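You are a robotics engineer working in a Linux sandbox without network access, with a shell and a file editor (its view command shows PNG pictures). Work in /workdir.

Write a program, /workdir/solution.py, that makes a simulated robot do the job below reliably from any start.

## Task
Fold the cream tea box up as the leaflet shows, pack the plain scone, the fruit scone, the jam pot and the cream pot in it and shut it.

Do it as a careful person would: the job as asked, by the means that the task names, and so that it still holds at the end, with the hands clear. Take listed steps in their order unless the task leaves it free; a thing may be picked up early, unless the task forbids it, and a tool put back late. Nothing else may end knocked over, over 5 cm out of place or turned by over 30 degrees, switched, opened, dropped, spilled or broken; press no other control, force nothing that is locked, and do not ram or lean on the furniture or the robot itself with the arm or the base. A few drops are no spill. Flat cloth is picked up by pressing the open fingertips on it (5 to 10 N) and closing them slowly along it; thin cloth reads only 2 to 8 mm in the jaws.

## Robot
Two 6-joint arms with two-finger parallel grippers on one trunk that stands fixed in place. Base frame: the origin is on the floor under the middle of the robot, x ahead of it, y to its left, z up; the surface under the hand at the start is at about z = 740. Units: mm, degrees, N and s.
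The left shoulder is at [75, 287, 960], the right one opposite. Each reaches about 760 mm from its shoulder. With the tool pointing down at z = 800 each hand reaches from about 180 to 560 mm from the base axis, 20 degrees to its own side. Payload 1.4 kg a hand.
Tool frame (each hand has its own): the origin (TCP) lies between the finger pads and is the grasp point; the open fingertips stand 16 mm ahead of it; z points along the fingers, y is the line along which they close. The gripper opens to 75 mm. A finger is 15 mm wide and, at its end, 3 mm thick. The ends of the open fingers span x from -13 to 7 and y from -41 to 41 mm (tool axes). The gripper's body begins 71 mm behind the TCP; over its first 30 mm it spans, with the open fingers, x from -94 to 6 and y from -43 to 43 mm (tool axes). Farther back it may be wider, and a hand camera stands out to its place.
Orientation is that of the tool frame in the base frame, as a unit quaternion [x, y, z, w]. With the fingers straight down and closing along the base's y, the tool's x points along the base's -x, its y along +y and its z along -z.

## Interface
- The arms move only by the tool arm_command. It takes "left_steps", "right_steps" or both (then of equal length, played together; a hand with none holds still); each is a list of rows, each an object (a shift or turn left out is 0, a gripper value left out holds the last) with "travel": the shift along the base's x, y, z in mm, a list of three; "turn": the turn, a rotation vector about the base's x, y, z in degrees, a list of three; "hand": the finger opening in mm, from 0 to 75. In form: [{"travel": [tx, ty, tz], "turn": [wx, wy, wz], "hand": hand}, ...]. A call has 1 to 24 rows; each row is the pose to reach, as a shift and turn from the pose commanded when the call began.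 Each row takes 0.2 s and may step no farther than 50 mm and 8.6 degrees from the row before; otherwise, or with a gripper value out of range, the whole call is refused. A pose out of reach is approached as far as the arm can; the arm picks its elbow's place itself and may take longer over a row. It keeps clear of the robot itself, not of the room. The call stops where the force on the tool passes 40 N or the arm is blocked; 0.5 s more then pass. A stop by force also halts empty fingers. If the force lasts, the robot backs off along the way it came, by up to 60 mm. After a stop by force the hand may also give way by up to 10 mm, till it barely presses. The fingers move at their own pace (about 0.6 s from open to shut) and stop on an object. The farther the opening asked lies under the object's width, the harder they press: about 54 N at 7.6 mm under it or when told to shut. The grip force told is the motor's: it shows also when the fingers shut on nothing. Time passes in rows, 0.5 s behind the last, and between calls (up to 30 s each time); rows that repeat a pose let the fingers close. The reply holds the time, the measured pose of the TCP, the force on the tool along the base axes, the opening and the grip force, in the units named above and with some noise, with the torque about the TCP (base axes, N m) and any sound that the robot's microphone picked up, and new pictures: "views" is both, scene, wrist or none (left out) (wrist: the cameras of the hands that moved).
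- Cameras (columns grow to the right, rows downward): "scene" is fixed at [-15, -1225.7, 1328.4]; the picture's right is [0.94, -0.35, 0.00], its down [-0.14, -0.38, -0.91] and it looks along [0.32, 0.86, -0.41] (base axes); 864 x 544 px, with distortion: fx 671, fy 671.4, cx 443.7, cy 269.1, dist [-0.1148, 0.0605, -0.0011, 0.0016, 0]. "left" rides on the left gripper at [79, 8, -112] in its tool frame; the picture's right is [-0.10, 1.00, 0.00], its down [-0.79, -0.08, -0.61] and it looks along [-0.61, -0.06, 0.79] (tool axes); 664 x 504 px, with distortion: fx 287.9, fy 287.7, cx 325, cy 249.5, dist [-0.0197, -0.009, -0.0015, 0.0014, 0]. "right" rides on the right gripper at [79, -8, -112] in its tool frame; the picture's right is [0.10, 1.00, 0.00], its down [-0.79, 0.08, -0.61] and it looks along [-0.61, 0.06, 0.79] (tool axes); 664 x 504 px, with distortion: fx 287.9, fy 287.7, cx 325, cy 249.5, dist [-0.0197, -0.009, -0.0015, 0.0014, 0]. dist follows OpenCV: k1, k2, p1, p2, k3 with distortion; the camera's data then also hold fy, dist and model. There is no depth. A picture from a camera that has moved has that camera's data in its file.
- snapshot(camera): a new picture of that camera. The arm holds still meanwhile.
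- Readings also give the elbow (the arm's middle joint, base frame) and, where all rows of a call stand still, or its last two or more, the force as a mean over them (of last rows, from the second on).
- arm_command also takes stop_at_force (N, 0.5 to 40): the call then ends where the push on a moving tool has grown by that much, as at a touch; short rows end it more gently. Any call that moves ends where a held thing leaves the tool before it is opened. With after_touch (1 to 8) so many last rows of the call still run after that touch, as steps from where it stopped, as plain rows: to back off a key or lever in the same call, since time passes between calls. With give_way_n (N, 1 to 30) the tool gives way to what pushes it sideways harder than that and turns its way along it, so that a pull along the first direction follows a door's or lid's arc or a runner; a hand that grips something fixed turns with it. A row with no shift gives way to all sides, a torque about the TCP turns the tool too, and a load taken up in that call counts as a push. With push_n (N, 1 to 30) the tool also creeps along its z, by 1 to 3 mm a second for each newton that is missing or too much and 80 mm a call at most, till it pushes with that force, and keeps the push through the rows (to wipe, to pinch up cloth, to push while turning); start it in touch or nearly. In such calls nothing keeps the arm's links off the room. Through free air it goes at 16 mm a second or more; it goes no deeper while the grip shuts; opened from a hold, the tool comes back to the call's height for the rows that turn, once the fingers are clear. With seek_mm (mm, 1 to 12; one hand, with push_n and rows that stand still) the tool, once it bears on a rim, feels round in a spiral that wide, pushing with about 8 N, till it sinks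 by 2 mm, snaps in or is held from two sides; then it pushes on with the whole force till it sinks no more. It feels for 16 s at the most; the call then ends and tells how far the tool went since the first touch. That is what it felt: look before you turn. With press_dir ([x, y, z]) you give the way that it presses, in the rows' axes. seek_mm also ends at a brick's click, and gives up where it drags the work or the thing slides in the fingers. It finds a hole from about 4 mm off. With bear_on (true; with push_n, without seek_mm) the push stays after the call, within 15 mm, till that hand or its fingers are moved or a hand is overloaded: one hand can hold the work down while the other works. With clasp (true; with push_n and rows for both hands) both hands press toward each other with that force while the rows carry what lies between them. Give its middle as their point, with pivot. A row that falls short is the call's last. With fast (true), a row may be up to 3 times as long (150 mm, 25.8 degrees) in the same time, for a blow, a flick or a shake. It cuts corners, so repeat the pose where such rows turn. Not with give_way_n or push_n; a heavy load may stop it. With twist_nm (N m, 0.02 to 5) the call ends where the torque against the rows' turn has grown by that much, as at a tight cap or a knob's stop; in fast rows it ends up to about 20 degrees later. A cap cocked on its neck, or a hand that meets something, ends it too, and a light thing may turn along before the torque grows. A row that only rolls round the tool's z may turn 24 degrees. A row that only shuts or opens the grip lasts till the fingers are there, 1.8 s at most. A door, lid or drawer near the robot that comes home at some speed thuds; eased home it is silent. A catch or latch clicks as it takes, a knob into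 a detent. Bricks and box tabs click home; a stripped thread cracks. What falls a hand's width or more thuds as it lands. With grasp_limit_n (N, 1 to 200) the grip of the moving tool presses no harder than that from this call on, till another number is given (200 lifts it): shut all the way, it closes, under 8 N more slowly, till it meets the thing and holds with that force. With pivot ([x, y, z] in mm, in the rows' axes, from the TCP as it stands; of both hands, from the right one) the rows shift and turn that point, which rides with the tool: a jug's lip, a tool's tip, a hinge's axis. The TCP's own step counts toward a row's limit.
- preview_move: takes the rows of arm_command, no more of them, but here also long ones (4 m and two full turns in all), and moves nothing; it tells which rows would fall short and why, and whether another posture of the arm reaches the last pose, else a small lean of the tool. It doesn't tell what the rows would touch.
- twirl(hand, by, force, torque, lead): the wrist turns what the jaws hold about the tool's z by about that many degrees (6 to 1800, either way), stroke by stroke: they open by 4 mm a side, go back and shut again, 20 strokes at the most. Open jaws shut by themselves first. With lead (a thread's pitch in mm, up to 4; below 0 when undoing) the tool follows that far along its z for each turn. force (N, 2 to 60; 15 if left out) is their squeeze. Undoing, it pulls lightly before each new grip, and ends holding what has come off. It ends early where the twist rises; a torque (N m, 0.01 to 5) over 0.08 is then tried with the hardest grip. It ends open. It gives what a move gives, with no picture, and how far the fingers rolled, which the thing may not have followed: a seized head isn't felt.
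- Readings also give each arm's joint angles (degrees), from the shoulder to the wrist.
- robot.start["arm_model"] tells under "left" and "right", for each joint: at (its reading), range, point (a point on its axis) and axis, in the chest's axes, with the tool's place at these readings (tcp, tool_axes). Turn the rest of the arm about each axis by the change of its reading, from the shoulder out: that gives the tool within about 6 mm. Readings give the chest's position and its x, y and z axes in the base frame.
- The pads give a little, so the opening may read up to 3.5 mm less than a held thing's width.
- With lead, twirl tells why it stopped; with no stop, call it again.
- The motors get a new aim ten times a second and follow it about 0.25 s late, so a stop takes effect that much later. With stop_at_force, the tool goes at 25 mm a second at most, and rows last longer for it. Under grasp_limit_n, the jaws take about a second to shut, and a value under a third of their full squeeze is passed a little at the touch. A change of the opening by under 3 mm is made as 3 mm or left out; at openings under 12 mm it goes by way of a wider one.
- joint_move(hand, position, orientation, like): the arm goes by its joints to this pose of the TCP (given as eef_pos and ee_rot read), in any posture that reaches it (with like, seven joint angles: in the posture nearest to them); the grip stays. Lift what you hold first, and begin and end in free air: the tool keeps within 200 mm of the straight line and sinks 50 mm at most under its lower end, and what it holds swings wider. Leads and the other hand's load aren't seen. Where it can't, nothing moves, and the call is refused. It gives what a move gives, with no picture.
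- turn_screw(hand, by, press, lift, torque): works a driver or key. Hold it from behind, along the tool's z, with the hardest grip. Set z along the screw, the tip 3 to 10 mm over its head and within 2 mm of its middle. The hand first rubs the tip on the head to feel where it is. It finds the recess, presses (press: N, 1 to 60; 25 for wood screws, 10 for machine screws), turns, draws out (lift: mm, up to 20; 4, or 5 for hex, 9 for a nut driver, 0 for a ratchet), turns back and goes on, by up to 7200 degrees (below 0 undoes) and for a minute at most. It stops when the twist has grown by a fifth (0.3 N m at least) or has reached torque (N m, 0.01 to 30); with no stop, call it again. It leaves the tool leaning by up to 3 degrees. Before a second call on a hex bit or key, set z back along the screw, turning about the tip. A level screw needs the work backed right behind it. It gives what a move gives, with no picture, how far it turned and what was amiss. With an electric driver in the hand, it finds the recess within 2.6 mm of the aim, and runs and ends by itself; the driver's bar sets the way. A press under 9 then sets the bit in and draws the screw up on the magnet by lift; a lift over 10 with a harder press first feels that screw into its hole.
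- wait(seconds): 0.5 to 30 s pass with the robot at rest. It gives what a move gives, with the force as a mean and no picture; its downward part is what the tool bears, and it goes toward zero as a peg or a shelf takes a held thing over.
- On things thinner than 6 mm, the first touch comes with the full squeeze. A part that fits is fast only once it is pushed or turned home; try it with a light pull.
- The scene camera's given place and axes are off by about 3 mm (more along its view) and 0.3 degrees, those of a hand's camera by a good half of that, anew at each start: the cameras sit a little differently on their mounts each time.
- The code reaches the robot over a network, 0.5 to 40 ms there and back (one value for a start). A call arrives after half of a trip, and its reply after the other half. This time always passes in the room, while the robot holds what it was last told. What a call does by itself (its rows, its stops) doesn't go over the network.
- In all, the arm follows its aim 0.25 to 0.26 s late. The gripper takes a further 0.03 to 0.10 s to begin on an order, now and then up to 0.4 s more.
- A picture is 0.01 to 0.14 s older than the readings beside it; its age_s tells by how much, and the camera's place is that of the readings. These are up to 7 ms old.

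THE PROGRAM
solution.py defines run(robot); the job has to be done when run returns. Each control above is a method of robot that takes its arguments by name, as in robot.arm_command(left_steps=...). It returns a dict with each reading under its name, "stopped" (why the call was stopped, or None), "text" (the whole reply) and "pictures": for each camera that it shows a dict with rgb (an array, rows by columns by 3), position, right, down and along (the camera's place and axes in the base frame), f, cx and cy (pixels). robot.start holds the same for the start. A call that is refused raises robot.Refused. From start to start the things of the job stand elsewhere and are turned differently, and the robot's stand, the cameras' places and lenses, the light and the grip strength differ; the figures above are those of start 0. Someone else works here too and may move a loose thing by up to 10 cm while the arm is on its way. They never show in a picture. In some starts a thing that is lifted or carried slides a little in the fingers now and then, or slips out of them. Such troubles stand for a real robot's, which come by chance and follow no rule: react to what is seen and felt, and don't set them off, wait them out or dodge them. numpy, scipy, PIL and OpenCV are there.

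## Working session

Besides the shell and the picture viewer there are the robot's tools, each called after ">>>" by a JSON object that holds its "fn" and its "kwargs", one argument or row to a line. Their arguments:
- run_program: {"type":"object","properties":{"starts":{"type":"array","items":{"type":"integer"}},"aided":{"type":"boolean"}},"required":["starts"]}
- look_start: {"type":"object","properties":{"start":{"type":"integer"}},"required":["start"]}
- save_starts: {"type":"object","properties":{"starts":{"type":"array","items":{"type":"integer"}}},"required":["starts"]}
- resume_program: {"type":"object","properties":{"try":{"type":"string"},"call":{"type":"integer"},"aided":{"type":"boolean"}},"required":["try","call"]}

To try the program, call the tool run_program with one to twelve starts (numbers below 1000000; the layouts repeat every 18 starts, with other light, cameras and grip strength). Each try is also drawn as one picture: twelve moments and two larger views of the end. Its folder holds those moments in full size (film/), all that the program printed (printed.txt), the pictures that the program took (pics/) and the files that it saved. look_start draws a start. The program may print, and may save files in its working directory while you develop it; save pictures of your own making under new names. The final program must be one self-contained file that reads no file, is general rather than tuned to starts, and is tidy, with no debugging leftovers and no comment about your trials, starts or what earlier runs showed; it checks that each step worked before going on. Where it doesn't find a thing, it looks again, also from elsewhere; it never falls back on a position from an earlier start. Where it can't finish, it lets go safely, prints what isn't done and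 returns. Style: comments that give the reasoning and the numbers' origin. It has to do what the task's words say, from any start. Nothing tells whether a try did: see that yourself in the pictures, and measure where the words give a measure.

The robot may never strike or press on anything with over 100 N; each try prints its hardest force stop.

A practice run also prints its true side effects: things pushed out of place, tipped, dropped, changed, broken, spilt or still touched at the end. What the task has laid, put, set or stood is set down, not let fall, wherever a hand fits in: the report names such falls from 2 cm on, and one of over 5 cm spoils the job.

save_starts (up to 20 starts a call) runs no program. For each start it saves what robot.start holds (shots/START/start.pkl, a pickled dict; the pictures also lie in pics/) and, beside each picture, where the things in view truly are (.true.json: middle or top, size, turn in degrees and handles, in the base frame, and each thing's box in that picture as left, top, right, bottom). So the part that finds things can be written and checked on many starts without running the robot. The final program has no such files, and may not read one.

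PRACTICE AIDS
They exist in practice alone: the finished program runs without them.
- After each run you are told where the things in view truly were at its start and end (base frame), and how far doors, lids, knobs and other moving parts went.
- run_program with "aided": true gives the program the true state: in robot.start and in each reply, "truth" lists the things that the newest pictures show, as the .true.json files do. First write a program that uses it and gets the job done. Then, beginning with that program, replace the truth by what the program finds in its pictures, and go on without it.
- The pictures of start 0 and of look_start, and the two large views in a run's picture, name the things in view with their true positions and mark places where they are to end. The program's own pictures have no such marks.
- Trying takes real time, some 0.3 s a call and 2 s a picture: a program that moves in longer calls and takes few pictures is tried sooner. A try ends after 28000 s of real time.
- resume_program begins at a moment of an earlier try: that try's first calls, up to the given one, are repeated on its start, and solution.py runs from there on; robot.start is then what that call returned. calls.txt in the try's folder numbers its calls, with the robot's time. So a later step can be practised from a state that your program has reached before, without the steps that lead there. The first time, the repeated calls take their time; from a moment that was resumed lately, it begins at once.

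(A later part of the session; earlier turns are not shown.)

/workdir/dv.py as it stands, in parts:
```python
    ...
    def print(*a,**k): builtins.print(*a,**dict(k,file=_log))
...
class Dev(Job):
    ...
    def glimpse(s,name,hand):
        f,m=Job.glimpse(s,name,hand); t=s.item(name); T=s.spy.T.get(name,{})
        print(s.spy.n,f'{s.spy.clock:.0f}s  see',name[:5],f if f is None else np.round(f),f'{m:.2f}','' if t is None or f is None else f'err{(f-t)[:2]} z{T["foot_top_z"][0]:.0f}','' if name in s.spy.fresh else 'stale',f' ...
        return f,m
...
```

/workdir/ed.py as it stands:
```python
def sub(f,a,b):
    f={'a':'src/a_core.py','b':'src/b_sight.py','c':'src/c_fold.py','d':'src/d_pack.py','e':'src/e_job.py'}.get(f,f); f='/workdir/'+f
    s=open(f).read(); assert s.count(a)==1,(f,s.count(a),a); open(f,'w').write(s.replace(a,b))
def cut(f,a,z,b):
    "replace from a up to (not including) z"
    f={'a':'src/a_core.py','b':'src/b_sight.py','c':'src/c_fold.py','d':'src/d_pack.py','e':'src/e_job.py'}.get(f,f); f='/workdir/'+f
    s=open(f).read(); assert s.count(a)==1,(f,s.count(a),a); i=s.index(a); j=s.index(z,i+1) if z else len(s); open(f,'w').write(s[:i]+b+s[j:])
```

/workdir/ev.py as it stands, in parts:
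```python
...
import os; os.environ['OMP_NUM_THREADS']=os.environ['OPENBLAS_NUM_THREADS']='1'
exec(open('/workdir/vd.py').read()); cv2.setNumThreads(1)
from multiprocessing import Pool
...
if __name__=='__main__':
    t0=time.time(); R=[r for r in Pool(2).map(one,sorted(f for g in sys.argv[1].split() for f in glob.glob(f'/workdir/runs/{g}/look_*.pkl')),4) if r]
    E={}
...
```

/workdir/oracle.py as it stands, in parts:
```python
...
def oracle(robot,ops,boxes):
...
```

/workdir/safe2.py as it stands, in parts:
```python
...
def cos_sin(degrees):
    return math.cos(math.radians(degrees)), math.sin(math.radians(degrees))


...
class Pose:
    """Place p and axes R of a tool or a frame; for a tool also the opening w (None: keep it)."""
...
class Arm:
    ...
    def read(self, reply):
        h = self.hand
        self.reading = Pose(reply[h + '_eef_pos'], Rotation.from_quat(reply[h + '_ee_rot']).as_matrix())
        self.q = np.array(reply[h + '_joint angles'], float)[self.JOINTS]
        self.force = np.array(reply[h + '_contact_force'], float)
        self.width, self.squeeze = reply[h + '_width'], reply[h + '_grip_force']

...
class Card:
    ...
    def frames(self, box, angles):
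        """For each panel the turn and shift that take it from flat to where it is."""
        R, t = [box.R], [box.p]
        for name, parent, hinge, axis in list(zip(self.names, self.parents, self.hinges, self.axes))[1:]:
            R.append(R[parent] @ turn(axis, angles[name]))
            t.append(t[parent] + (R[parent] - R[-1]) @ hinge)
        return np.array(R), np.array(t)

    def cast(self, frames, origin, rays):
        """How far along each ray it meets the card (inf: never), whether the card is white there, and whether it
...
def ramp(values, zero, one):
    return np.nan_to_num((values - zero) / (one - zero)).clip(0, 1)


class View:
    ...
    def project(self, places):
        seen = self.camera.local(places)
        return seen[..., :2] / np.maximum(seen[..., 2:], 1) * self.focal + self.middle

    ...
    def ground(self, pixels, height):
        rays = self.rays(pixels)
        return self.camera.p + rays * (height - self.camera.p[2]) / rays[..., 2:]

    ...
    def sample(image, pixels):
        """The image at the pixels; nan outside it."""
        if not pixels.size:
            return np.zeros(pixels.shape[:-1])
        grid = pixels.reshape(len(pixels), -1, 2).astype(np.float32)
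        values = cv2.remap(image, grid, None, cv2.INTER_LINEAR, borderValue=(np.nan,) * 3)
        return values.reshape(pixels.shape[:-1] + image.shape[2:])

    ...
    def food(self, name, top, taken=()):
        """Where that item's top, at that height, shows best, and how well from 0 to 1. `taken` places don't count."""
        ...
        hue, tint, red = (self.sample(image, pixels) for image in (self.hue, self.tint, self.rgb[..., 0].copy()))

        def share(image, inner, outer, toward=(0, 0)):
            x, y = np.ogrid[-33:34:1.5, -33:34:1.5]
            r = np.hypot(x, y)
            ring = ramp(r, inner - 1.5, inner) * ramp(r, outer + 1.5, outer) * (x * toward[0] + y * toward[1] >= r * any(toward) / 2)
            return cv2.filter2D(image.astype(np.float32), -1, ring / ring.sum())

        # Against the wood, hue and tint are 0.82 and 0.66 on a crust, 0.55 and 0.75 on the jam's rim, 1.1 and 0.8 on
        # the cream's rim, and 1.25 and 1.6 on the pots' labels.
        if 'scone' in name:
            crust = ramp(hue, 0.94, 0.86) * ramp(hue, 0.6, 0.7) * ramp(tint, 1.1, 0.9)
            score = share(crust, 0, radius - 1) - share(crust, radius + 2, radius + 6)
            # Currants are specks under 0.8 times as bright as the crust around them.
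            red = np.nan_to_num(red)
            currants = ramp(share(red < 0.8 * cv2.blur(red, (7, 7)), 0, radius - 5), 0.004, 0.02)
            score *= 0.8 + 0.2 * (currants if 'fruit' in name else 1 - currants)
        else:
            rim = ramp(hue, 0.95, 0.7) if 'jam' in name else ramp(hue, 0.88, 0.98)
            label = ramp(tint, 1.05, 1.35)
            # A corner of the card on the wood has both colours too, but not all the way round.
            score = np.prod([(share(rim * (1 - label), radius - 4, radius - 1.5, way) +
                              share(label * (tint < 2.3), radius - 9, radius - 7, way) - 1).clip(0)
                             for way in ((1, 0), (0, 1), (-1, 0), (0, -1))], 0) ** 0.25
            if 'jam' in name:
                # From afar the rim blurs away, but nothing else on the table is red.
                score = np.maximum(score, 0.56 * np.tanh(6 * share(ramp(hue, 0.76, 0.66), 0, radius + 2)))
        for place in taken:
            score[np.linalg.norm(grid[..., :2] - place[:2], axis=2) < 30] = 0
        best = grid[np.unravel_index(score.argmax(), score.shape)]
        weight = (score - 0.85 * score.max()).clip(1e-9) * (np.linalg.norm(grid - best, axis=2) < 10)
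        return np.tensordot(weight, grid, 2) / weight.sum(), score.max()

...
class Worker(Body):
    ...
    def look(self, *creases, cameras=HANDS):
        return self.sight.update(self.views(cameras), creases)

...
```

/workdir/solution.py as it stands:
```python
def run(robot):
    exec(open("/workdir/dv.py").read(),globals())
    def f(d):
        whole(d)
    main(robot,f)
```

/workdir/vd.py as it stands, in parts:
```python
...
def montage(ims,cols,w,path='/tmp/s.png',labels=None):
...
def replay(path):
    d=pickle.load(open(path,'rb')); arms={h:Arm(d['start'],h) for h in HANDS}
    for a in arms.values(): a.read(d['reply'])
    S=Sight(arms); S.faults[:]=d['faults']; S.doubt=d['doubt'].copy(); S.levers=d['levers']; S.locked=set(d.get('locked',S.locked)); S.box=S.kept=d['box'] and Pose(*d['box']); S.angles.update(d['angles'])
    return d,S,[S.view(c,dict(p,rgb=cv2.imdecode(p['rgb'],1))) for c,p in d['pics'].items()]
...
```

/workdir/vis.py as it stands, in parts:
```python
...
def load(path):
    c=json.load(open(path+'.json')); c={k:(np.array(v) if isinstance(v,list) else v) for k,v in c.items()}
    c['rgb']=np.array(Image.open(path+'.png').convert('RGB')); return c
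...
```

```bash
cd /workdir && cat feas.py; echo ------; cat mock.py; echo ------; cat oracle.py | head -40
```

```text
# clearances of each op over box poses, kinematics only: python3 feas.py op,op "x,y,yaw ..."   (also the recorder for the preview oracle)
import sys,pickle,glob
if 'Job' not in globals():
    for _f in sorted(glob.glob('/workdir/src/*.py')): exec(compile(open(_f).read(),_f,'exec'))
class Fake:
    start=pickle.load(open('/workdir/shots/0/start.pkl','rb')); Refused=Trouble
class Rec(Job):
    def __init__(s,x,y,yaw):
        Job.__init__(s,Fake()); s.sight.release(Pose((x,y,740),turn(Z,yaw))); s.path=[]; s.w=dict(left=75,right=75)
        for h,a in s.arms.items(): a.fault[:]=0; a.command=a.reading=Pose((330,330*SIGN[h],900),DOWN)
    def place(s,hand,spot,R,point=TIP,width=None,force=None):
        p=Job.place(s,hand,spot,R,point,width,force)
        if force is not None: p.nominal=(s.box.tool(spot,R,point,width),s.box.R@force)
        return p
    def move(s,goals,**k):
        goals={h:g if isinstance(g,list) else [g] for h,g in goals.items()}
        for i in range(max(map(len,goals.values()))):
            for h,g in goals.items():
                p=g[min(i,len(g)-1)]; a=s.arms[h]; a.command=p; a.reading,F=getattr(p,'nominal',(p,0*Z)); a.force=-F+3*Z*(F[2]<-5)
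                if p.w is not None: s.w[h]=p.w
                if not hasattr(p,'nominal'): a.force=Z*max(0,(740-p.at(TIP)[2])*1.6)
            s.path.append({h:(a.command if h in goals else a.reading).opened(s.w[h]) for h,a in s.arms.items()})
    def span(s,h,p): return 0
    def travel(s,goals,**k): s.move({h:g[0] if isinstance(g,list) else g for h,g in goals.items()})
    def look(s,*a,**k): return True
    def lay(s,*a,**k): pass
    def wait(s,seconds): pass
    def grip(s,hand,width,limit=200): s.w[hand]=max(width,3); s.clicks=2; return width
    def work(s,what,done,act,*c,tries=4):
        for i in range(tries):
            if not done(): s.angles.update(act(i) or {})
def grab(name,*key):
    "the op as the job calls it"
    def f(r):
        out=[]; g=getattr(Job,name)
        for n in('peel','sweep','tip','ears','nudge','roll','seat','lift_lid','raise_wall'): setattr(r,n,(lambda n:lambda *a,**k:(out.append((a,k)) if n==name else None,setattr(r,'clicks',2*(n in('roll','seat') or r.clicks>0)))[0])(n))
        r.inspect=lambda *a:None
        r.fold_sides(); r.angles['far side']=r.angles['near side']=80; r.fold_front(); r.fold_back_ears(); r.fold_wings(); r.fold_flap(); r.angles['back wall']=0; r.fold_back()
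        r.clicks=0; r.angles.update({'back wall':20,'lid':0}); a,k=out[key[0] if key else 0]; g(r,*a,**k)
    return f
OPS=dict(peel=grab('peel'),swF=grab('sweep',0),tipN=grab('tip',0),swN=grab('sweep',1),earsF=grab('ears',0),tipFW=grab('tip',1),nudF=grab('nudge',0),nudN=grab('nudge',2),roll=grab('roll'),seat=grab('seat'),earsB=grab('ears',1),
         tipRW=grab('tip',2),swRW=grab('sweep',2),tipLW=grab('tip',3),swLW=grab('sweep',3),tipFL=grab('tip',4),swFL=grab('sweep',4),lift=grab('lift_lid'),up=grab('raise_wall'))
def record(op,box): r=Rec(*box); OPS[op](r); return r.path
def margins(path):
    import coll
    arms=Rec(0,0,0).arms; ap=tr=99; el=(999,''); jm=(99,''); q={h:None for h in HANDS}
    for i,g in enumerate(path):
        for h in HANDS:
            coll.W[h]=g[h].w; q[h],m=arms[h].solve(g[h],q[h]); R=arms[h].range
            mm=np.minimum(q[h]-R[:,0],R[:,1]-q[h]); mm[2]=99; j=mm.argmin(); jm=min(jm,(mm[j],f'{h[0]}{j+1}@{i}')); el=min(el,(q[h][2] if m>0 else m,f'{h[0]}{i}'))
            if m<0: q[h]=None
            if g[h].p[0]<330: tr=min(tr,coll.trunk(h,g[h].p,g[h].R))
        ap=min(ap,coll.apart((g['left'].p,g['left'].R),(g['right'].p,g['right'].R)))
    return f'{ap:3.0f}/{tr:2.0f}/{el[0]:.0f}{el[1] if el[0]<35 else ""}{f"/{jm[0]:.0f}"+jm[1] if jm[0]<8 else ""}'.ljust(17)
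if __name__=='__main__':
    boxes=[tuple(map(float,b.split(','))) for b in sys.argv[2].split()]; print('      ',*[str(tuple(map(int,b))).replace(' ','').ljust(17) for b in boxes])
    for op in (OPS if sys.argv[1]=='all' else sys.argv[1].split(',')): print(op.ljust(6),*[margins(record(op,b)) for b in boxes])
------
# kinematics-only stand-in for the robot: python3 mock.py [x y yaw]
import sys,pickle,json,runpy,numpy as np
sys.path.insert(0,'/workdir')
from scipy.spatial.transform import Rotation as Rot
import coll
from kin import J
class Refused(Exception): pass
class Mock:
    Refused=Refused
    def __init__(s,box,start=0):
        s.start=pickle.load(open(f'/workdir/shots/{start}/start.pkl','rb')); s.t=0; s.box=box; s.actual={}
        s.P={h:(np.array(s.start[h+'_eef_pos']),Rot.from_quat(s.start[h+'_ee_rot']).as_matrix()) for h in coll.K}; s.w={h:75 for h in coll.K}; s.start['truth']=s.truth(); s.worst=[99,99,99]
    def truth(s): return [dict(name='cream tea box',centre=[s.box[0],s.box[1],741],yaw=s.box[2]+180,tilt=0)]
    def play(s,kw,real):
        H=[h for h in s.P if h+'_steps' in kw]; n=len(kw[H[0]+'_steps']); assert 1<=n<=24 and all(len(kw[h+'_steps'])==n for h in H)
        last=dict(s.P); worst=[99,99,99]; bad=''
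        for i in range(n):
            g=dict(last)
            for h in H:
                r=kw[h+'_steps'][i]; g[h]=(s.P[h][0]+r.get('travel',0),Rot.from_rotvec(r.get('turn',[0,0,0]),degrees=True).as_matrix()@s.P[h][1])
                if real and 'hand' in r: s.w[h]=r['hand']; assert 0<=r['hand']<=75
                coll.W[h]=r.get('hand',s.w[h] if i==0 else coll.W[h])
            rv={h:Rot.from_matrix(g[h][1]@last[h][1].T).as_rotvec() for h in g}
            d=max(np.linalg.norm(g[h][0]-last[h][0]) for h in g); a=np.degrees(max(np.linalg.norm(v) for v in rv.values()))
            if real and (d>50 or a>8.6): raise Refused('step')
            m=int(max(d/25,a/12))+1
            for j in range(1,m+1):
                p={h:(last[h][0]+(g[h][0]-last[h][0])*j/m,Rot.from_rotvec(rv[h]*j/m).as_matrix()@last[h][1]) for h in g}
                v=[coll.apart(p['left'],p['right']),min(coll.trunk(h,*p[h]) for h in H)+5,min(coll.margin(h,*p[h]) for h in H)]
                worst=np.minimum(worst,v)
                if not bad and min(v)<0: bad=f"row {i+1} apart/trunk/margin {np.round(v)} at "+' '.join(f'{h}{p[h][0].round()}' for h in p)
            last=g
        if real: s.P=last; s.t+=n*.2+.5; s.worst=np.minimum(s.worst,worst)
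        return bad
    def reply(s,text=''):
        r=dict(stopped=None,text=text,clock=s.t,truth=s.truth(),pictures={})
        for h,(p,R) in s.P.items():
            F=[0,0,max(0,(740-(p+16*R[:,2])[2])*1.6)]
            if s.actual.get(h): a,F=s.actual[h]; p,R=a.p,a.R
            q=np.zeros(7); q[J]=coll.K[h].ik(p,R)[0]
            r.update({h+'_eef_pos':p,h+'_ee_rot':Rot.from_matrix(R).as_quat(),h+'_joint angles':q,h+'_width':s.w[h],h+'_torque':[0,0,0],h+'_contact_force':F,h+'_grip_force':0})
        return r
    def arm_command(s,**kw): b=s.play(kw,True); return s.reply(b and 'MOCK '+b)
    def preview_move(s,**kw): b=s.play(kw,False); return dict(text=b and 'would fall short '+b,stopped=None)
    def wait(s,seconds): s.t+=seconds; return s.reply()
    def snapshot(s,camera): return s.reply()
if __name__=='__main__':
    m=Mock([float(x) for x in sys.argv[1:4]] or (443,8,-3.4)); runpy.run_path('solution.py')['run'](m); print('worst',np.round(m.worst),'time',m.t)
------
# asks the robot's preview about recorded paths; exec'd from solution.py with OPSEL, BOXES
exec(open('/workdir/dv.py').read(),globals()); exec(open('/workdir/feas.py').read().split("if __name__")[0],globals())
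def oracle(robot,ops,boxes):
    b=Body(robot)
    for a in b.arms.values(): a.fault=np.zeros(22)
    b.move({h:Pose((350,230*SIGN[h],950),turn(Z,-40*SIGN[h])@DOWN) for h in HANDS},step=40,twist=8)
    print('      ',*[str(x).replace(' ','').ljust(15) for x in boxes])
    for op in ops or OPS:
        out=[]
        for box in boxes:
            path=record(op,box); res=''
            for k in range(0,len(path),22):
                part=[{h:p.shifted(50*Z) for h,p in path[0].items()}]+path[k:k+23]
                t=robot.preview_move(**{h+'_steps':b.rows(h,[g[h] for g in part]) for h in HANDS})['text']
                for h,rows,why,mm in re.findall(r'(\w+) hand would fall short: row ([\d, ]+) \(row \d+: ([^;]*); short by ([\d.]+)',t):
                    rows=[int(r)+k-2 for r in rows.split(',') if int(r)>(2 if k else 1)]
                    why='arm' if 'other arm' in why else 'j'+why[6] if why.startswith('joint') else 'pos' if 'posture' in why else why[-5:]
                    if rows: res+=f'{h[0]}{rows[0]}-{rows[-1]}{why}{float(mm):.0f}'
            out.append((res or '.').ljust(15))
        print(op.ljust(6),*out)

def probe(robot,op,box,row):
    b=Body(robot)
    for a in b.arms.values(): a.fault=np.zeros(22); a.read(robot.wait(seconds=.5)); a.command=a.reading
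    g=record(op,box)[row]; print(op,box,row,*[f'{h}{p.p} q{b.arms[h].solve(p)[0]}' for h,p in g.items()])
    def ok(g):
        part=[{h:p.shifted(30*Z+SIGN[h]*60*Y) for h,p in g.items()},g]
        t=robot.preview_move(**{h+'_steps':b.rows(h,[k[h] for k in part]) for h in HANDS})['text']
        m=re.search(r'(\w+) hand would fall short: row ([\d, ]+) \(row \d+: ([^;]*); short by ([\d.]+)',t)
        return '.' if not m else f'{m[1][0]}{m[2]}{m[3][-3:]}{float(m[4]):.0f}'
    print('  base',ok(g))
    for h in HANDS: print('  ',h,*[f'{n}{d:+d}:'+ok({**g,h:g[h].shifted(d*v)}) for n,v in zip('xyz',(X,Y,Z)) for d in(-25,25)])
```

```bash
cd /workdir && sed -i "s/r.inspect=lambda \*a:None/r.inspect=lambda *a:None/" feas.py && timeout 500 python3 feas.py all "386,42,0 388,104,1 400,104,0 375,104,0 400,0,0 410,60,0 370,-30,0" 2>&1 | tail -22
```

```text
       (386,42,0)        (388,104,1)       (400,104,0)       (375,104,0)       (400,0,0)         (410,60,0)        (370,-30,0)      
peel    55/27/81          54/30/84          52/41/78          54/16/87          57/41/72          54/51/72          62/11/79        
swF      1/99/80           1/99/83           1/99/77           1/99/87           1/99/69           1/99/71           1/99/77        
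tipN    15/69/87          14/74/91          14/84/86          15/60/94          16/82/77          15/92/79          16/53/84        
swN      3/79/112          3/83/112          3/99/110          3/68/115          3/99/104          3/99/107          3/63/108       
earsF   10/52/63          11/53/65          11/68/56          11/43/69           9/62/52          10/75/49           9/38/65        
tipFW   22/79/80          22/83/55          22/93/50          22/68/58          22/93/89          22/99/67          22/63/102       
nudF    24/99/76          24/99/81          24/99/74          24/99/84          24/99/65          24/99/67          24/99/74        
nudN    26/70/101         26/70/88          26/84/85          26/60/92          26/84/104         26/94/91          26/54/115       
roll     1/99/92           1/99/89           1/99/86           1/99/93           1/99/80           1/99/86           1/99/84        
seat    99/99/97          99/99/106         99/99/102         99/99/109         99/99/84          99/99/93          99/99/85        
earsB    7/51/53           7/56/24r0         7/64/-5r0         7/43/44           7/62/52           7/71/25r0         8/38/71        
tipRW   99/77/86          99/81/91          99/87/86          99/62/95          99/95/75          99/99/79          99/70/80        
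swRW    -5/99/74          -6/99/88          -6/99/84          -6/99/92          -4/99/54          -5/99/70          -3/95/53        
tipLW   99/79/75          99/79/81          99/93/75          99/68/85          99/93/62          99/99/67          99/63/69        
swLW     2/99/91           2/99/104          2/99/101          2/99/107          0/99/75           2/99/89          -1/99/73        
tipFL   99/79/77          99/80/91          99/93/90          99/68/95          99/93/59          99/99/76          99/63/54/8r6@10 
swFL    25/99/84          25/99/97          25/99/94          25/99/101         25/99/67          25/99/81          25/99/65        
lift    49/87/106         49/94/92          49/99/90          49/76/95          49/99/99          49/99/98          49/71/102       
up      33/99/81          33/99/68          33/99/64          33/99/74          33/99/75          33/99/70          33/99/78        
```

```bash
cd /workdir && for r in runs/090_start* runs/085_start* runs/08[0-4]_start*; do n=${r##*start}; echo -n "$((n%18)): "; grep -E "inspect|survey" $r/log.txt | grep -oE "box\[[^]]*\] -?[0-9.]+" | python3 -c "
import sys,re
last=None
for l in sys.stdin:
    v=[float(x) for x in re.findall(r'-?[0-9.]+',l)]
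    if last is None or max(abs(v[0]-last[0]),abs(v[1]-last[1]))>12: print('(%d,%d,%d)'%tuple(v),end=' '); last=v
print()"; done 2>/dev/null | sort -n
```

```text
0: (442,3,-4) (392,28,0) (404,17,-3) 
1: (395,61,-4) (383,57,0) (392,44,-4) 
2: (441,114,-36) (377,58,-5) 
2: (441,114,-37) (380,57,-8) (411,83,0) (375,50,0) (402,88,0) (364,44,0) (369,31,-2) 
2: (442,114,-37) (410,81,-18) (428,79,-5) 
2: (442,115,-36) (396,69,-14) (409,78,-3) (383,54,-2) 
3: (331,128,-2) (381,79,0) (394,74,0) 
4: (510,-6,-10) (402,50,-1) (434,40,0) (396,43,0) (425,43,0) (392,45,0) 
4: (510,-6,-10) (402,51,-2) (437,41,0) (394,44,0) (429,42,0) (395,44,0) 
4: (510,-6,-10) (428,20,-5) (414,23,-1) (426,22,0) (412,23,0) 
5: (481,-117,4) (381,6,0) (380,49,0) 
5: (481,-118,4) (374,15,0) (387,6,-3) (381,47,0) (380,73,-2) (380,92,-3) (382,110,-4) 
5: (481,-118,4) (403,-23,0) (389,0,0) 
5: (481,-118,4) (435,-51,1) (406,-8,0) (387,-17,-2) 
6: (381,104,-23) (378,41,-3) (385,24,-6) (374,44,0) 
7: (329,104,-13) (375,72,-7) (358,74,-3) (380,78,-4) (364,78,0) 
7: (330,104,-13) (363,80,-6) (378,70,-4) 
7: (330,104,-13) (376,60,-5) (363,71,-2) (379,70,-4) (366,82,0) 
7: (330,104,-13) (376,67,-5) 
7: (330,104,-13) (379,58,-6) 
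8: (402,-44,-5) (385,26,0) (424,22,0) (389,26,0) (417,27,0) (388,27,0) 
8: (403,-44,-5) (396,7,-1) 
9: (411,109,-6) (390,105,0) 
10: (445,39,-20) (398,52,-2) (398,39,-3) 
11: (474,50,-30) (395,44,-10) (419,35,0) (384,37,0) (413,36,0) (384,38,0) (391,25,3) 
12: (395,15,-3) 
13: (377,17,-5) (394,41,0) 
14: (374,86,-24) (376,122,-6) (381,109,-3) 
15: 
15: (347,74,20) (367,63,10) (380,59,6) (397,50,0) 
16: (452,36,5) (382,42,0) (419,40,0) (381,41,0) (410,43,0) (380,45,0) 
```

```bash
cd /workdir && cat > solution.py <<'E'
def run(robot):
    exec(open('/workdir/oracle.py').read(),globals())
    oracle(robot,['earsF','earsB'],[(345,110,0),(355,110,0),(365,110,0),(355,125,0),(345,40,0),(355,40,0),(355,-20,0)])
E
```

```text
(no output)
```

>>> {"fn": "run_program", "kwargs": {
  "starts": [0],
  "aided": true
}}

```text
start 0: the program ran to its end; ended at 4 s after 29 calls; force stops 0; side effects: none; picture: runs/091_start0/film.png
truly, at the start (base frame, mm): cream tea box middle [443.0, 8.0, 741.0], turned 176.0 degrees; plain scone middle [447.0, 347.0, 760.0], turned 157.0 degrees; cream tea box inside top [442.0, 6.0, 743.0], turned 176.0 degrees; fruit scone middle [530.0, 312.0, 760.0], turned -163.0 degrees; jam pot middle [465.0, -460.0, 760.0], turned 110.0 degrees; cream pot middle [380.0, -490.0, 759.0], turned 110.0 degrees; cream tea box right back ear middle [330.0, -95.0, 741.0], turned to 0.0 degrees (shut 90.0, open 0.0); cream tea box right lid wing middle [333.0, -205.0, 741.0], turned to 0.0 degrees (shut 90.0, open 0.0); cream tea box right front ear middle [344.0, 127.0, 741.0], turned to -0.0 degrees (shut 90.0, open 0.0); cream tea box right side middle [337.0, 15.0, 741.0], turned to 0.0 degrees (shut 90.0, open 0.0);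 cream tea box lid middle [429.0, -208.0, 741.0], turned to 0.0 degrees (shut 90.0, open 0.0); cream tea box back wall middle [436.0, -103.0, 741.0], turned to -0.0 degrees (shut 90.0, open 0.0); cream tea box front wall middle [450.0, 118.0, 741.0], turned to -0.0 degrees (shut 90.0, open 0.0); cream tea box wall top middle [451.0, 143.0, 741.0], turned to 0.0 degrees (shut 90.0, open 0.0); cream tea box lid flap middle [423.0, -309.0, 741.0], turned to 0.0 degrees (shut 90.0, open 0.0); cream tea box inner wall middle [453.0, 168.0, 741.0], turned to 0.0 degrees (shut 90.0, open 0.0)
truly, at the end (base frame, mm): cream tea box middle [443.0, 8.0, 741.0], turned 176.0 degrees; plain scone middle [447.0, 347.0, 760.0], turned 157.0 degrees; cream tea box inside top [442.0, 6.0, 743.0], turned 176.0 degrees; fruit scone middle [530.0, 312.0, 760.0], turned -163.0 degrees; jam pot middle [465.0, -460.0, 760.0], turned 110.0 degrees; cream pot middle [380.0, -490.0, 759.0], turned 110.0 degrees; cream tea box right lid wing middle [333.0, -205.0, 741.0], turned to 0.0 degrees (shut 90.0, open 0.0); cream tea box lid middle [429.0, -208.0, 741.0], turned to 0.0 degrees (shut 90.0, open 0.0); cream tea box right front ear middle [344.0, 127.0, 741.0], turned to -0.0 degrees (shut 90.0, open 0.0); cream tea box lid flap middle [423.0, -309.0, 741.0], turned to 0.0 degrees (shut 90.0, open 0.0); cream tea box inner wall middle [453.0, 168.0, 741.0], turned to 0.0 degrees (shut 90.0, open 0.0); cream tea box wall top middle [451.0, 143.0, 741.0], turned to 0.0 degrees (shut 90.0, open 0.0); cream tea box right back ear middle [330.0, -95.0, 741.0], turned to 0.0 degrees (shut 90.0, open 0.0); cream tea box back wall middle [436.0, -103.0, 741.0], turned to -0.0 degrees (shut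 90.0, open 0.0); cream tea box front wall middle [450.0, 118.0, 741.0], turned to -0.0 degrees (shut 90.0, open 0.0); cream tea box left lid wing middle [525.0, -217.0, 741.0], turned to 0.0 degrees (shut 90.0, open 0.0)
truly, parts that move: cream tea box right back ear turns from 90 (shut) to 0 (open) degrees: 0 at the start, 0 to 0 on the way, 0 at the end; cream tea box right lid wing turns from 90 (shut) to 0 (open) degrees: 0 at the start, 0 to 0 on the way, 0 at the end; cream tea box right front ear turns from 90 (shut) to 0 (open) degrees: -0 at the start, -0 to -0 on the way, -0 at the end; cream tea box right side turns from 90 (shut) to 0 (open) degrees: 0 at the start, 0 to 0 on the way, 0 at the end; cream tea box lid turns from 90 (shut) to 0 (open) degrees: 0 at the start, 0 to 0 on the way, 0 at the end; cream tea box back wall turns from 90 (shut) to 0 (open) degrees: -0 at the start, -0 to -0 on the way, -0 at the end; cream tea box front wall turns from 90 (shut) to 0 (open) degrees: -0 at the start, -0 to -0 on the way, -0 at the end; cream tea box wall top turns from 90 (shut) to 0 (open) degrees: 0 at the start, 0 to 0 on the way, 0 at the end
```

```bash
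cd /workdir && cat runs/091_start0/log.txt; timeout 300 python3 feas.py earsF,earsB "345,110,0 355,110,0 365,110,0 355,125,0 345,40,0 355,40,0 355,-20,0"
```

```text
       (345,110,0)     (355,110,0)     (365,110,0)     (355,125,0)     (345,40,0)      (355,40,0)      (355,-20,0)    
earsF  l0-8 body26     l0-7 body10     .               l0-7 body10     l0-8 body26     l0-7 body10     l0-7 body10    
earsB  r20-22 body12r23-23 body11 r21-21 body43   .               r21-21 body43   r20-22 body14r23-23 body11 r20-21 body4    r20-22 body4   
       (345,110,0)       (355,110,0)       (365,110,0)       (355,125,0)       (345,40,0)        (355,40,0)        (355,-20,0)      
earsF   11/13/82          11/23/78          11/33/74          11/23/78           9/13/82           9/23/78           9/23/73        
earsB    6/13/60           6/23/55           6/33/49           6/23/50           7/13/74           7/23/70           7/23/77        
```

```bash
cd /workdir && cat > tray.py <<'E'
# when did loose things move? python3 tray.py 090_start147 ...
import sys,glob,pickle,numpy as np
for r in sys.argv[1:]:
    last={}; out=[]
    for f in sorted(glob.glob(f'/workdir/runs/{r}/look_*.pkl')):
        d=pickle.load(open(f,'rb'))
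        for n,t in d['T'].items():
            if n.startswith('cream tea box') or 'centre' not in t: continue
            c=np.array(t['centre'])
            if n in last and np.linalg.norm(c-last[n][0])>3: out.append(f"{last[n][1]}-{d['n']} {n} {last[n][0][:2].astype(int)}+{(c-last[n][0]).astype(int)}")
            if n not in last or np.linalg.norm(c-last[n][0])>3: last[n]=(c,d['n'])
    print(r,' | '.join(out))
E
python3 tray.py 090_start147 090_start154 090_start158; for r in 147 154 158; do python3 lg.py 090_start$r | grep -oE "[0-9]+ (SLIDE|HAUL|CARRY|SWEEP flap|LIFT_LID|RAISE_WALL|SHUT_LID)[^|]*" | tr '\n' ' '; echo; done
```

```text
090_start147 4-334 jam pot [ 391 -420]+[0 9 0] | 4-334 cream pot [ 426 -337]+[0 9 0] | 8-334 preserves tray [ 408 -378]+[0 8 0] | 334-369 jam pot [ 391 -411]+[ 3 22  0] | 334-369 cream pot [ 426 -328]+[ 0 52  0] | 334-374 preserves tray [ 408 -370]+[ 3 22  0] | 4-387 plain scone [429 401]+[   1 -300   56] | 387-393 plain scone [430 101]+[  1   1 -58] | 4-409 fruit scone [514 430]+[-148 -327   55] | 409-415 fruit scone [366 103]+[ -2   1 -57] | 369-436 jam pot [ 394 -389]+[ 31 429  57] | 436-442 jam pot [425  40]+[  0  -3 -59] | 369-461 cream pot [ 426 -276]+[-64 316  54] | 461-467 cream pot [362  40]+[ -1  -1 -56] | 393-491 plain scone [431 102]+[-2  5  0] | 415-491 fruit scone [364 104]+[-2  5  0] | 442-491 jam pot [425  37]+[-1  4  0] | 467-491 cream pot [361  39]+[-1  3  0]
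090_start154 4-392 jam pot [ 393 -477]+[ 2 19  0] | 4-392 cream pot [ 413 -389]+[ 4 47  0] | 8-397 preserves tray [ 403 -433]+[ 2 19  0] | 4-410 plain scone [517 343]+[ -78 -281   56] | 410-416 plain scone [439  62]+[ -1   4 -58] | 4-432 fruit scone [428 327]+[ -57 -257   55] | 432-438 fruit scone [371  70]+[  0   1 -57] | 392-459 jam pot [ 395 -458]+[ 37 463  53] | 459-465 jam pot [432   5]+[  1  -4 -55] | 392-484 cream pot [ 417 -342]+[-52 348  54] | 484-490 cream pot [365   6]+[  1  -2 -56] | 416-514 plain scone [438  66]+[-2  4  0] | 438-514 fruit scone [371  71]+[-2  3  0]
090_start158 4-23 jam pot [ 491 -341]+[ 6 -2  0] | 4-27 cream pot [ 411 -299]+[9 2 0] | 8-249 preserves tray [ 451 -320]+[8 0 0] | 23-386 jam pot [ 497 -343]+[ 4 22  0] | 27-386 cream pot [ 420 -297]+[ 7 51  0] | 249-391 preserves tray [ 459 -320]+[ 3 22  0] | 4-404 plain scone [335 439]+[ 101 -301   56] | 404-410 plain scone [436 138]+[ -3   3 -58] | 4-426 fruit scone [363 524]+[   3 -379   55] | 426-432 fruit scone [366 145]+[  0   2 -57] | 386-453 jam pot [ 501 -321]+[-70 399  52] | 453-459 jam pot [431  78]+[  1  -1 -54] | 386-478 cream pot [ 427 -246]+[-67 328  52] | 478-484 cream pot [360  82]+[  2  -1 -54] | 432-508 fruit scone [366 147]+[-3 -2  0] | 484-508 cream pot [362  81]+[-2 -3  0]
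12 SLIDE [377 80]  318 SWEEP flap right 34 94  334 LIFT_LID  353 RAISE_WALL  374 CARRY plain scone  396 CARRY fruit scone  420 CARRY jam pot  445 CARRY cream pot  471 SHUT_LID  
12 SLIDE [386 50]  50 SLIDE [386 50]  330 SWEEP flap right 34 94  346 LIFT_LID  365 RAISE_WALL  376 RAISE_WALL  397 CARRY plain scone  419 CARRY fruit scone  443 CARRY jam pot  468 CARRY cream pot  494 SHUT_LID  
12 SLIDE [377 122]  231 HAUL [377 122]  331 SWEEP flap right 34 94  347 LIFT_LID  366 RAISE_WALL  391 CARRY plain scone  413 CARRY fruit scone  437 CARRY jam pot  462 CARRY cream pot  488 SHUT_LID  
```

```bash
cd /workdir && python3 lg.py 090_start148 495 575; cat > /tmp/a.py <<'E'
exec(open('/workdir/vd.py').read())
ims=[]
fs=[f for f in sorted(glob.glob('runs/090_start148/look_*.pkl')) if 528<int(f[-8:-4])<540]
for f in fs[:4]:
    d,S,V=replay(f); v=V[0]
    c=np.array(d['T']['cream pot']['centre'])+(10,-3,14)
    p=v.project(c).astype(int); print(f,p,v.food('cream pot',740+2.7+28),v.camera.p)
    im=np.clip(v.rgb,0,255).astype(np.uint8)
    ims.append(im)
montage(ims,2,560)
E
python3 /tmp/a.py
```

```text
496 see jam p [490 -483 745] 0.54 | 499 see jam p [486 -482 745] 0.54 | 502 see jam p None 0.00 | 505 see jam p None 0.00 | 505 CARRY jam pot | 509 see jam p [505 -490 745] 0.78 | 511 see jam p [505 -490 745] 0.76 | 514 bear z 78 w 38.9 [10 1 -5] tilt 0 | 515 bear z 80 w 38.9 [9 3 -6] tilt 1 | 516 bear z 222 w 38.9 [7 3 -4] tilt 1 | 521 carry [83 76] (397,35) -4.5 RBE=93/91 LID=5/6? LW=92/96 | 527 see jam p [432 -0 743] 0.88 | 530 see cream None 0.31 | 533 see cream None 0.31 | 536 see cream None 0.33 | 539 see cream None 0.18 | 544 see cream None 0.30 | 547 see cream None 0.45 | 550 see cream None 0.34 | 553 see cream None 0.27 | pack the cream pot: the cream pot is not to be seen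 | 558 see cream None 0.31 | 561 see cream None 0.30 | 564 see cream None 0.40 | 567 see cream None 0.17 | 572 see cream None 0.30 | 575 see cream None 0.45
runs/090_start148/look_0530.pkl [337 238] (array([ 596.08, -329.29,  770.7 ]), np.float32(0.30710703)) [ 229.29 -362.38 1061.34]
runs/090_start148/look_0533.pkl [318 170] (array([ 563.5 , -426.79,  770.7 ]), np.float32(0.3070496)) [ 249.43 -356.43 1032.02]
runs/090_start148/look_0536.pkl [266 304] (array([ 570.78, -427.74,  770.7 ]), np.float32(0.33168882)) [ 222.17 -328.21 1085.31]
runs/090_start148/look_0539.pkl [-21 147] (array([324.29,  35.64, 770.7 ]), np.float32(0.17925657)) [ 248.03 -199.65 1077.75]
```

View /tmp/s.png

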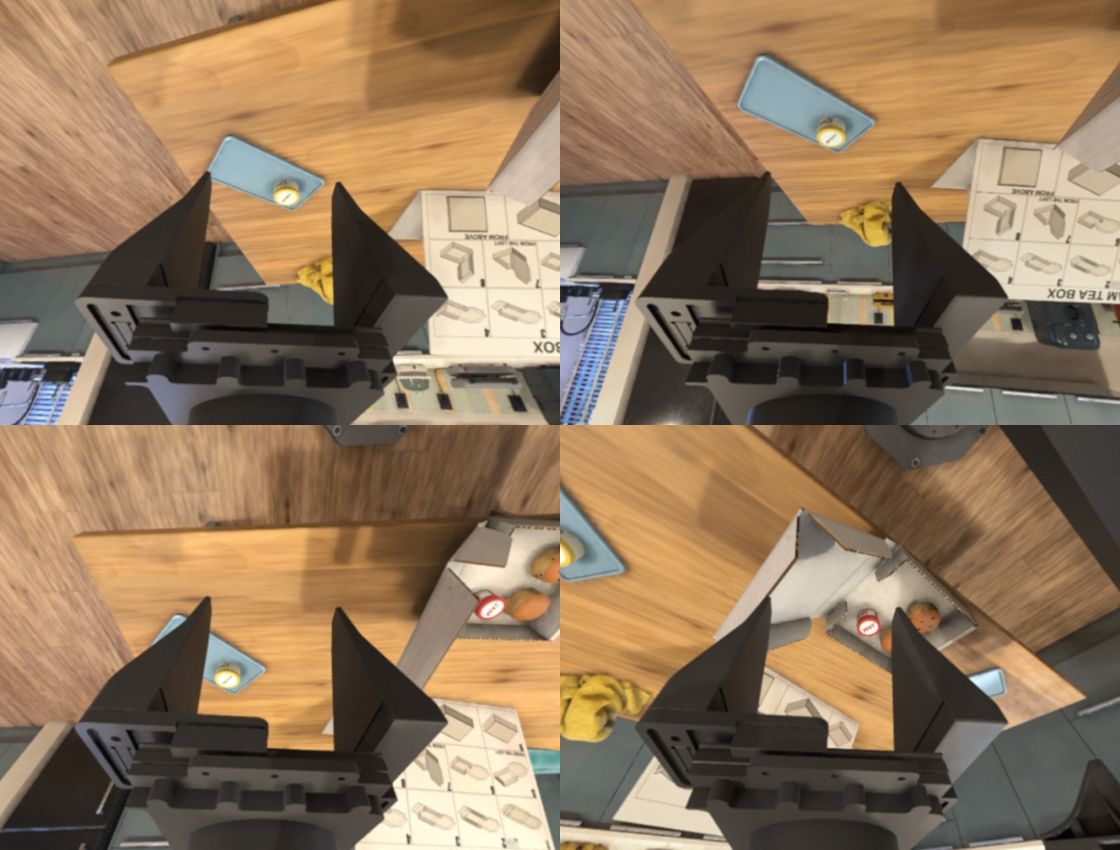

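```bash
cd /workdir && cat > /tmp/a.py <<'E'
exec(open('/workdir/vd.py').read())
ims=[]
fs=[f for f in sorted(glob.glob('runs/090_start148/look_*.pkl')) if 528<int(f[-8:-4])<540]
for f in fs[:3]:
    d,S,V=replay(f); v=V[0]
    c=vec(567,-427.5,773)
    g=np.stack(np.meshgrid(np.arange(-45,45,.5),np.arange(-45,45,.5),0,indexing='ij'),-1)[:,:,0]+c
    ims.append(np.clip(v.sample(v.rgb,v.project(g)),0,255).astype(np.uint8))
    if f==fs[1]:
      for a in (0,90,180,270):
        p=v.project(c+np.arange(0,34,3)[:,None]*vec(*cos_sin(a),0))
        print(a,'tint',v.sample(v.tint.astype(np.float32),p),'hue',v.sample(v.hue.astype(np.float32),p))
montage(ims,3,300)
E
python3 /tmp/a.py
```

```text
0 tint [1.81 1.93 1.97 1.9  1.72 1.51 1.6  1.98 2.23 2.03 1.64 1.28] hue [1.29 1.33 1.34 1.33 1.29 1.26 1.29 1.38 1.43 1.34 1.2  1.08]
90 tint [1.81 1.91 1.98 1.99 1.98 1.88 1.43 1.06 1.59 2.39 2.54 2.52] hue [1.29 1.32 1.34 1.35 1.34 1.33 1.25 1.19 1.3  1.5  1.54 1.53]
180 tint [1.81 1.66 1.69 1.85 1.96 1.99 1.92 1.64 1.17 0.86 0.72 0.86] hue [1.29 1.25 1.26 1.3  1.34 1.35 1.33 1.28 1.2  1.15 1.11 1.12]
270 tint [1.81 1.67 1.7  1.9  1.93 1.68 1.25 1.34 1.98 2.23 1.97 1.6 ] hue [1.29 1.25 1.27 1.33 1.34 1.29 1.21 1.23 1.37 1.4  1.31 1.18]
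```

View /tmp/s.png

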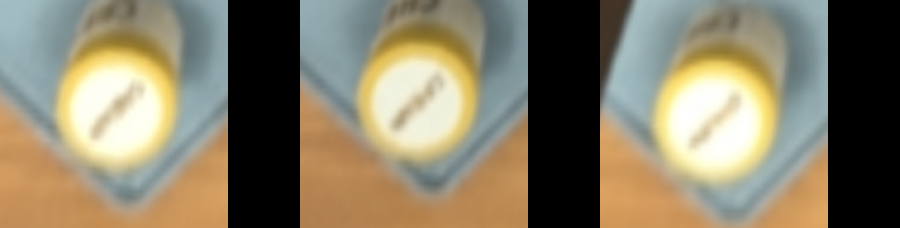

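```bash
cd /workdir && cat > fe.py <<'E'
# offline check of the food finder on all saved glimpses: python3 fe.py [names]
exec(open('/workdir/vd.py').read())
from multiprocessing import Pool
names=[n for n in FOOD if len(sys.argv)<2 or any(a in n for a in sys.argv[1].split(','))]
def one(f):
    d=pickle.load(open(f,'rb'))
    if len(d['pics'])!=1 or not d['gauge']: return []
    d,S,V=replay(f); v=V[0]; G=Pose(*d['gauge']); out=[]
    # the truth of the next look is fresher for things that were only now seen
    for n in names:
        t=d['T'].get(n)
        if t is None: continue
        c=G.at(t['centre']); top=vec(c[0],c[1],t['foot_top_z'][0]+FOOD[n].height)
        ring=v.project(top+[FOOD[n].radius*vec(*cos_sin(a),0) for a in range(0,360,30)])
        vis=np.mean(v.sample(v.dark.astype(np.float32),ring)<.5)
        if vis==1:
            depth=S.card.cast(S.card.frames(S.box,S.angles),v.camera.p,top[None]-v.camera.p)[0][0]
            if depth<1: vis=0.5
        p,m=v.food(n,TABLE+CARD+FOOD[n].height); p=v.ground(v.project(p),top[2]); e=np.linalg.norm(p-top)
        other=m if e>30 else v.food(n,TABLE+CARD+FOOD[n].height,[v.ground(v.project(top),TABLE+CARD+FOOD[n].height)])[1]
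        out.append((f[5:],n,vis,np.linalg.norm(top-v.camera.p),m if e<=30 else 0,other,*(p-top)[:2]))
    return out
if __name__=='__main__':
    fs=[f for g in (sys.argv[2] if len(sys.argv)>2 else '08[5-9]* 09*').split() for f in sorted(glob.glob(f'runs/{g}/look_*.pkl')) if int(f[-8:-4])>330]
    R=[r for rs in Pool(2).map(one,fs,8) for r in rs]; pickle.dump(R,open('/tmp/fe.pkl','wb'))
    for n in names:
        for lo,hi in((0,260),(260,380),(380,480),(480,700)):
            r=[x for x in R if x[1]==n and x[2]==1 and lo<x[3]<=hi]
            if r: print(n,lo,hi,len(r),'true pct 0/5/25/50',np.percentile([x[4] for x in r],[0,5,25,50]),'err rms',np.sqrt(np.mean([x[6]**2+x[7]**2 for x in r if x[4]>.3] or [0])).round(1),[x[0][:12]+x[0][-9:-4] for x in sorted(r,key=lambda x:x[4])[:2]])
        r=sorted([x for x in R if x[1]==n],key=lambda x:-x[5]); print('  false',[(x[0][:12]+x[0][-9:-4],round(float(x[5]),2)) for x in r[:5]],np.percentile([x[5] for x in r],[50,90]))
E
time python3 fe.py pot
```

```text
jam pot 0 260 47 true pct 0/5/25/50 [0.73 0.74 0.8  0.82] err rms 6.8 ['090_start158_0443', '085_start128_0515']
jam pot 260 380 7 true pct 0/5/25/50 [0.6  0.62 0.74 0.84] err rms 8.1 ['090_start144_0424', '090_start157_0434']
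jam pot 380 480 24 true pct 0/5/25/50 [0.   0.   0.55 0.58] err rms 14.8 ['085_start128_0503', '085_start134_0475']
jam pot 480 700 13 true pct 0/5/25/50 [0.   0.   0.64 0.69] err rms 11.9 ['085_start134_0472', '090_start149_0445']
  false [('090_start149_0445', 0.56), ('085_start134_0475', 0.56), ('085_start134_0472', 0.56), ('085_start134_0478', 0.56), ('090_start158_0443', 0.56)] [0.   0.55]
cream pot 0 260 47 true pct 0/5/25/50 [0.66 0.8  0.86 0.91] err rms 6.9 ['085_start134_0519', '085_start134_0517']
cream pot 260 380 16 true pct 0/5/25/50 [0.78 0.79 0.83 0.85] err rms 8.2 ['090_start160_0506', '090_start160_0540']
cream pot 380 480 26 true pct 0/5/25/50 [0.   0.   0.28 0.56] err rms 12.1 ['090_start148_0496', '090_start148_0530']
cream pot 480 700 6 true pct 0/5/25/50 [0.33 0.34 0.38 0.39] err rms 10.1 ['090_start148_0536', '090_start148_0648']
  false [('090_start149_0405', 0.49), ('090_start154_0423', 0.48), ('090_start148_0603', 0.45), ('090_start148_0659', 0.45), ('090_start148_0575', 0.45)] [0.28 0.34]
real	1m40.352s
user	3m6.323s
sys	0m10.534s
```

```bash
cd /workdir && cat > /tmp/a.py <<'E'
exec(open('/workdir/vd.py').read())
R=pickle.load(open('/tmp/fe.pkl','rb'))
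import random; random.seed(1)
for n in('cream pot','jam pot'):
  r=[x for x in R if x[1]==n and x[2]==1 and x[4]>.3]; random.shuffle(r); r=sorted(r[:12],key=lambda x:x[3])
  for x in r:
    d,S,V=replay('runs/'+x[0]); v=V[0]; G=Pose(*d['gauge']); t=d['T'][n]; c=G.at(t['centre']); top=vec(c[0]+x[6],c[1]+x[7],t['foot_top_z'][0]+FOOD[n].height)
    y=(v.hue-1-.34*(v.tint-1)).astype(np.float32)
    P=v.project(top+np.array([[rr*vec(*cos_sin(a),0) for a in range(0,360,15)] for rr in range(9,34,3)]))
    s=v.sample(y,P); print(n[:3],x[0][9:12],int(x[3]),np.round(100*np.median(s,1)).astype(int),'peak by way',np.round(100*np.abs(s[2:7,::6]).max(0)).astype(int),'label',np.median(v.sample(v.tint.astype(np.float32),P[0])).round(2))
E
python3 /tmp/a.py
```

```text
cre 154 160 [-3 -3 -3 10 18  3  0  0  0] peak by way [14 18 19 20] label 1.75
cre 160 174 [-1 -1 -1  5 20  7 -1 -1 -1] peak by way [20 18 21 21] label 1.69
cre 144 174 [ 1  1  0  8 21  8  5  5  5] peak by way [17 22 22 19] label 1.67
cre 149 177 [ 1  1  1  7 21 12  6  4  5] peak by way [21 23 21 19] label 1.68
cre 160 181 [ 2  2  2 10 21 10  7  7  6] peak by way [19 23 21 21] label 1.64
cre 128 196 [ 1  1  1  9 19  7  5  5  4] peak by way [17 20 19 19] label 1.72
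cre 149 249 [ 2  2  2  8 17 11  6  5  5] peak by way [13 19 21 17] label 1.72
cre 154 346 [ 2  2  2 13 22 13  5  4  4] peak by way [20 21 22 22] label 1.93
cre 144 349 [ 3  3  3  9 18 12  7  6  6] peak by way [16 19 19 15] label 1.72
cre 145 393 [ 5  5  6 14 21 17 10  8  7] peak by way [18 21 22 22] label 1.73
cre 148 483 [ 1  1  5 15 19 14  9  7  7] peak by way [12 20 22 18] label 1.93
cre 148 483 [ 3  3  6 14 18 13 10  7  7] peak by way [13 19 20 17] label 1.87
jam 144 156 [ -1   0 -17 -41  -4   0   0   0   0] peak by way [36 41 42 42] label 1.7
jam 149 158 [ -1  -1 -12 -44  -4   3   3   3   3] peak by way [39 43 45 44] label 1.66
jam 134 161 [ -2  -2 -38 -36   0   2   1   1   1] peak by way [28 39 43 36] label 1.75
jam 128 162 [ -1  -1 -21 -34  -2   1   2   2   1] peak by way [18 30 42 36] label 1.66
jam 154 175 [  3   4 -24 -42   7  10   9  10  10] peak by way [36 43 42 43] label 1.51
jam 157 176 [  4   4 -22 -42   7   9   9   8   7] peak by way [30 44 42 40] label 1.55
jam 144 222 [  2   1 -14 -38 -14  -1   0   1   0] peak by way [23 36 41 39] label 1.73
jam 134 227 [  5   5 -12 -40 -20  -4  -2  -2  -2] peak by way [26 40 41 43] label 1.85
jam 144 382 [-30 -39 -37 -21  -9  -4   3   5   5] peak by way [20 29 40 35] label 0.87
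jam 148 406 [  0  -1 -16 -28 -14  -3  -1   0   0] peak by way [25 37 38 26] label 1.74
jam 148 500 [  1  -2 -17 -33 -12  -1   1   1   1] peak by way [26 24 35 40] label 1.75
jam 134 512 [-39 -39 -36 -22  -9  -3   1   5   6] peak by way [10 19 38 41] label 0.85
```

```bash
cd /workdir && python3 - <<'E'
exec(open('ed.py').read())
cut('b',"        # Against the wood, hue and tint are 0.82","        if 'scone' in name:","""        # Against the wood, hue and tint are 0.82 and 0.66 on a crust.
""")
cut('b',"            rim = ramp(hue, 0.95, 0.7) if 'jam'","        for place in taken:","""            # Wood, white and the trays' blue lie on one line of hue over tint, and so do their blends in a blurred
            # picture. The cream's yellow rim lies 0.2 over that line, the jam's red one 0.4 under it.
            rim = np.nan_to_num((hue - 1 - 0.34 * (tint - 1)) / (-0.28 if 'jam' in name else 0.13)).clip(0, 1.5)
            around = [(share(rim, radius - 4, radius - 1.5, way) - share(rim, radius - 13, radius - 10, way)).clip(0, 1)
                      for way in ((1, 0), (0, 1), (-1, 0), (0, -1))]
            score = np.prod(around, 0) ** 0.25 * share(ramp(tint, 1.05, 1.35), 0, radius - 10)
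            if 'jam' in name:
                # Nothing else on the table is red, so a pot that shows no ring is still worth a closer look.
                score = np.maximum(score, 0.4 * np.tanh(6 * share(ramp(hue, 0.76, 0.66), 0, radius + 2)))
""")
E
time python3 fe.py pot
```

```text
jam pot 0 260 47 true pct 0/5/25/50 [0.72 0.73 0.79 0.86] err rms 6.8 ['090_start154_0449', '090_start151_0505']
jam pot 260 380 7 true pct 0/5/25/50 [0.73 0.76 0.84 0.86] err rms 7.5 ['090_start151_0458', '090_start149_0450']
jam pot 380 480 24 true pct 0/5/25/50 [0.57 0.63 0.76 0.79] err rms 8.9 ['090_start160_0512', '085_start128_0506']
jam pot 480 700 13 true pct 0/5/25/50 [0.   0.4  0.8  0.82] err rms 9.1 ['090_start149_0445', '085_start134_0478']
  false [('090_start149_0445', 0.4), ('085_start134_0475', 0.4), ('085_start134_0472', 0.4), ('085_start134_0478', 0.4), ('090_start158_0443', 0.4)] [0.1  0.39]
cream pot 0 260 47 true pct 0/5/25/50 [0.89 0.91 0.96 0.97] err rms 7.2 ['090_start149_0456', '090_start147_0426']
cream pot 260 380 16 true pct 0/5/25/50 [0.48 0.49 0.79 0.95] err rms 8.4 ['090_start157_0459', '090_start157_0431']
cream pot 380 480 26 true pct 0/5/25/50 [0.61 0.75 0.84 0.9 ] err rms 13.5 ['085_start128_0506', '085_start134_0472']
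cream pot 480 700 6 true pct 0/5/25/50 [0.72 0.72 0.74 0.78] err rms 9.8 ['090_start148_0620', '090_start148_0502']
  false [('090_start145_0430', 0.34), ('090_start147_0420', 0.33), ('090_start151_0418', 0.32), ('090_start147_0426', 0.31), ('090_start151_0458', 0.3)] [0.09 0.2 ]
real	1m38.679s
user	3m4.072s
sys	0m10.391s
```

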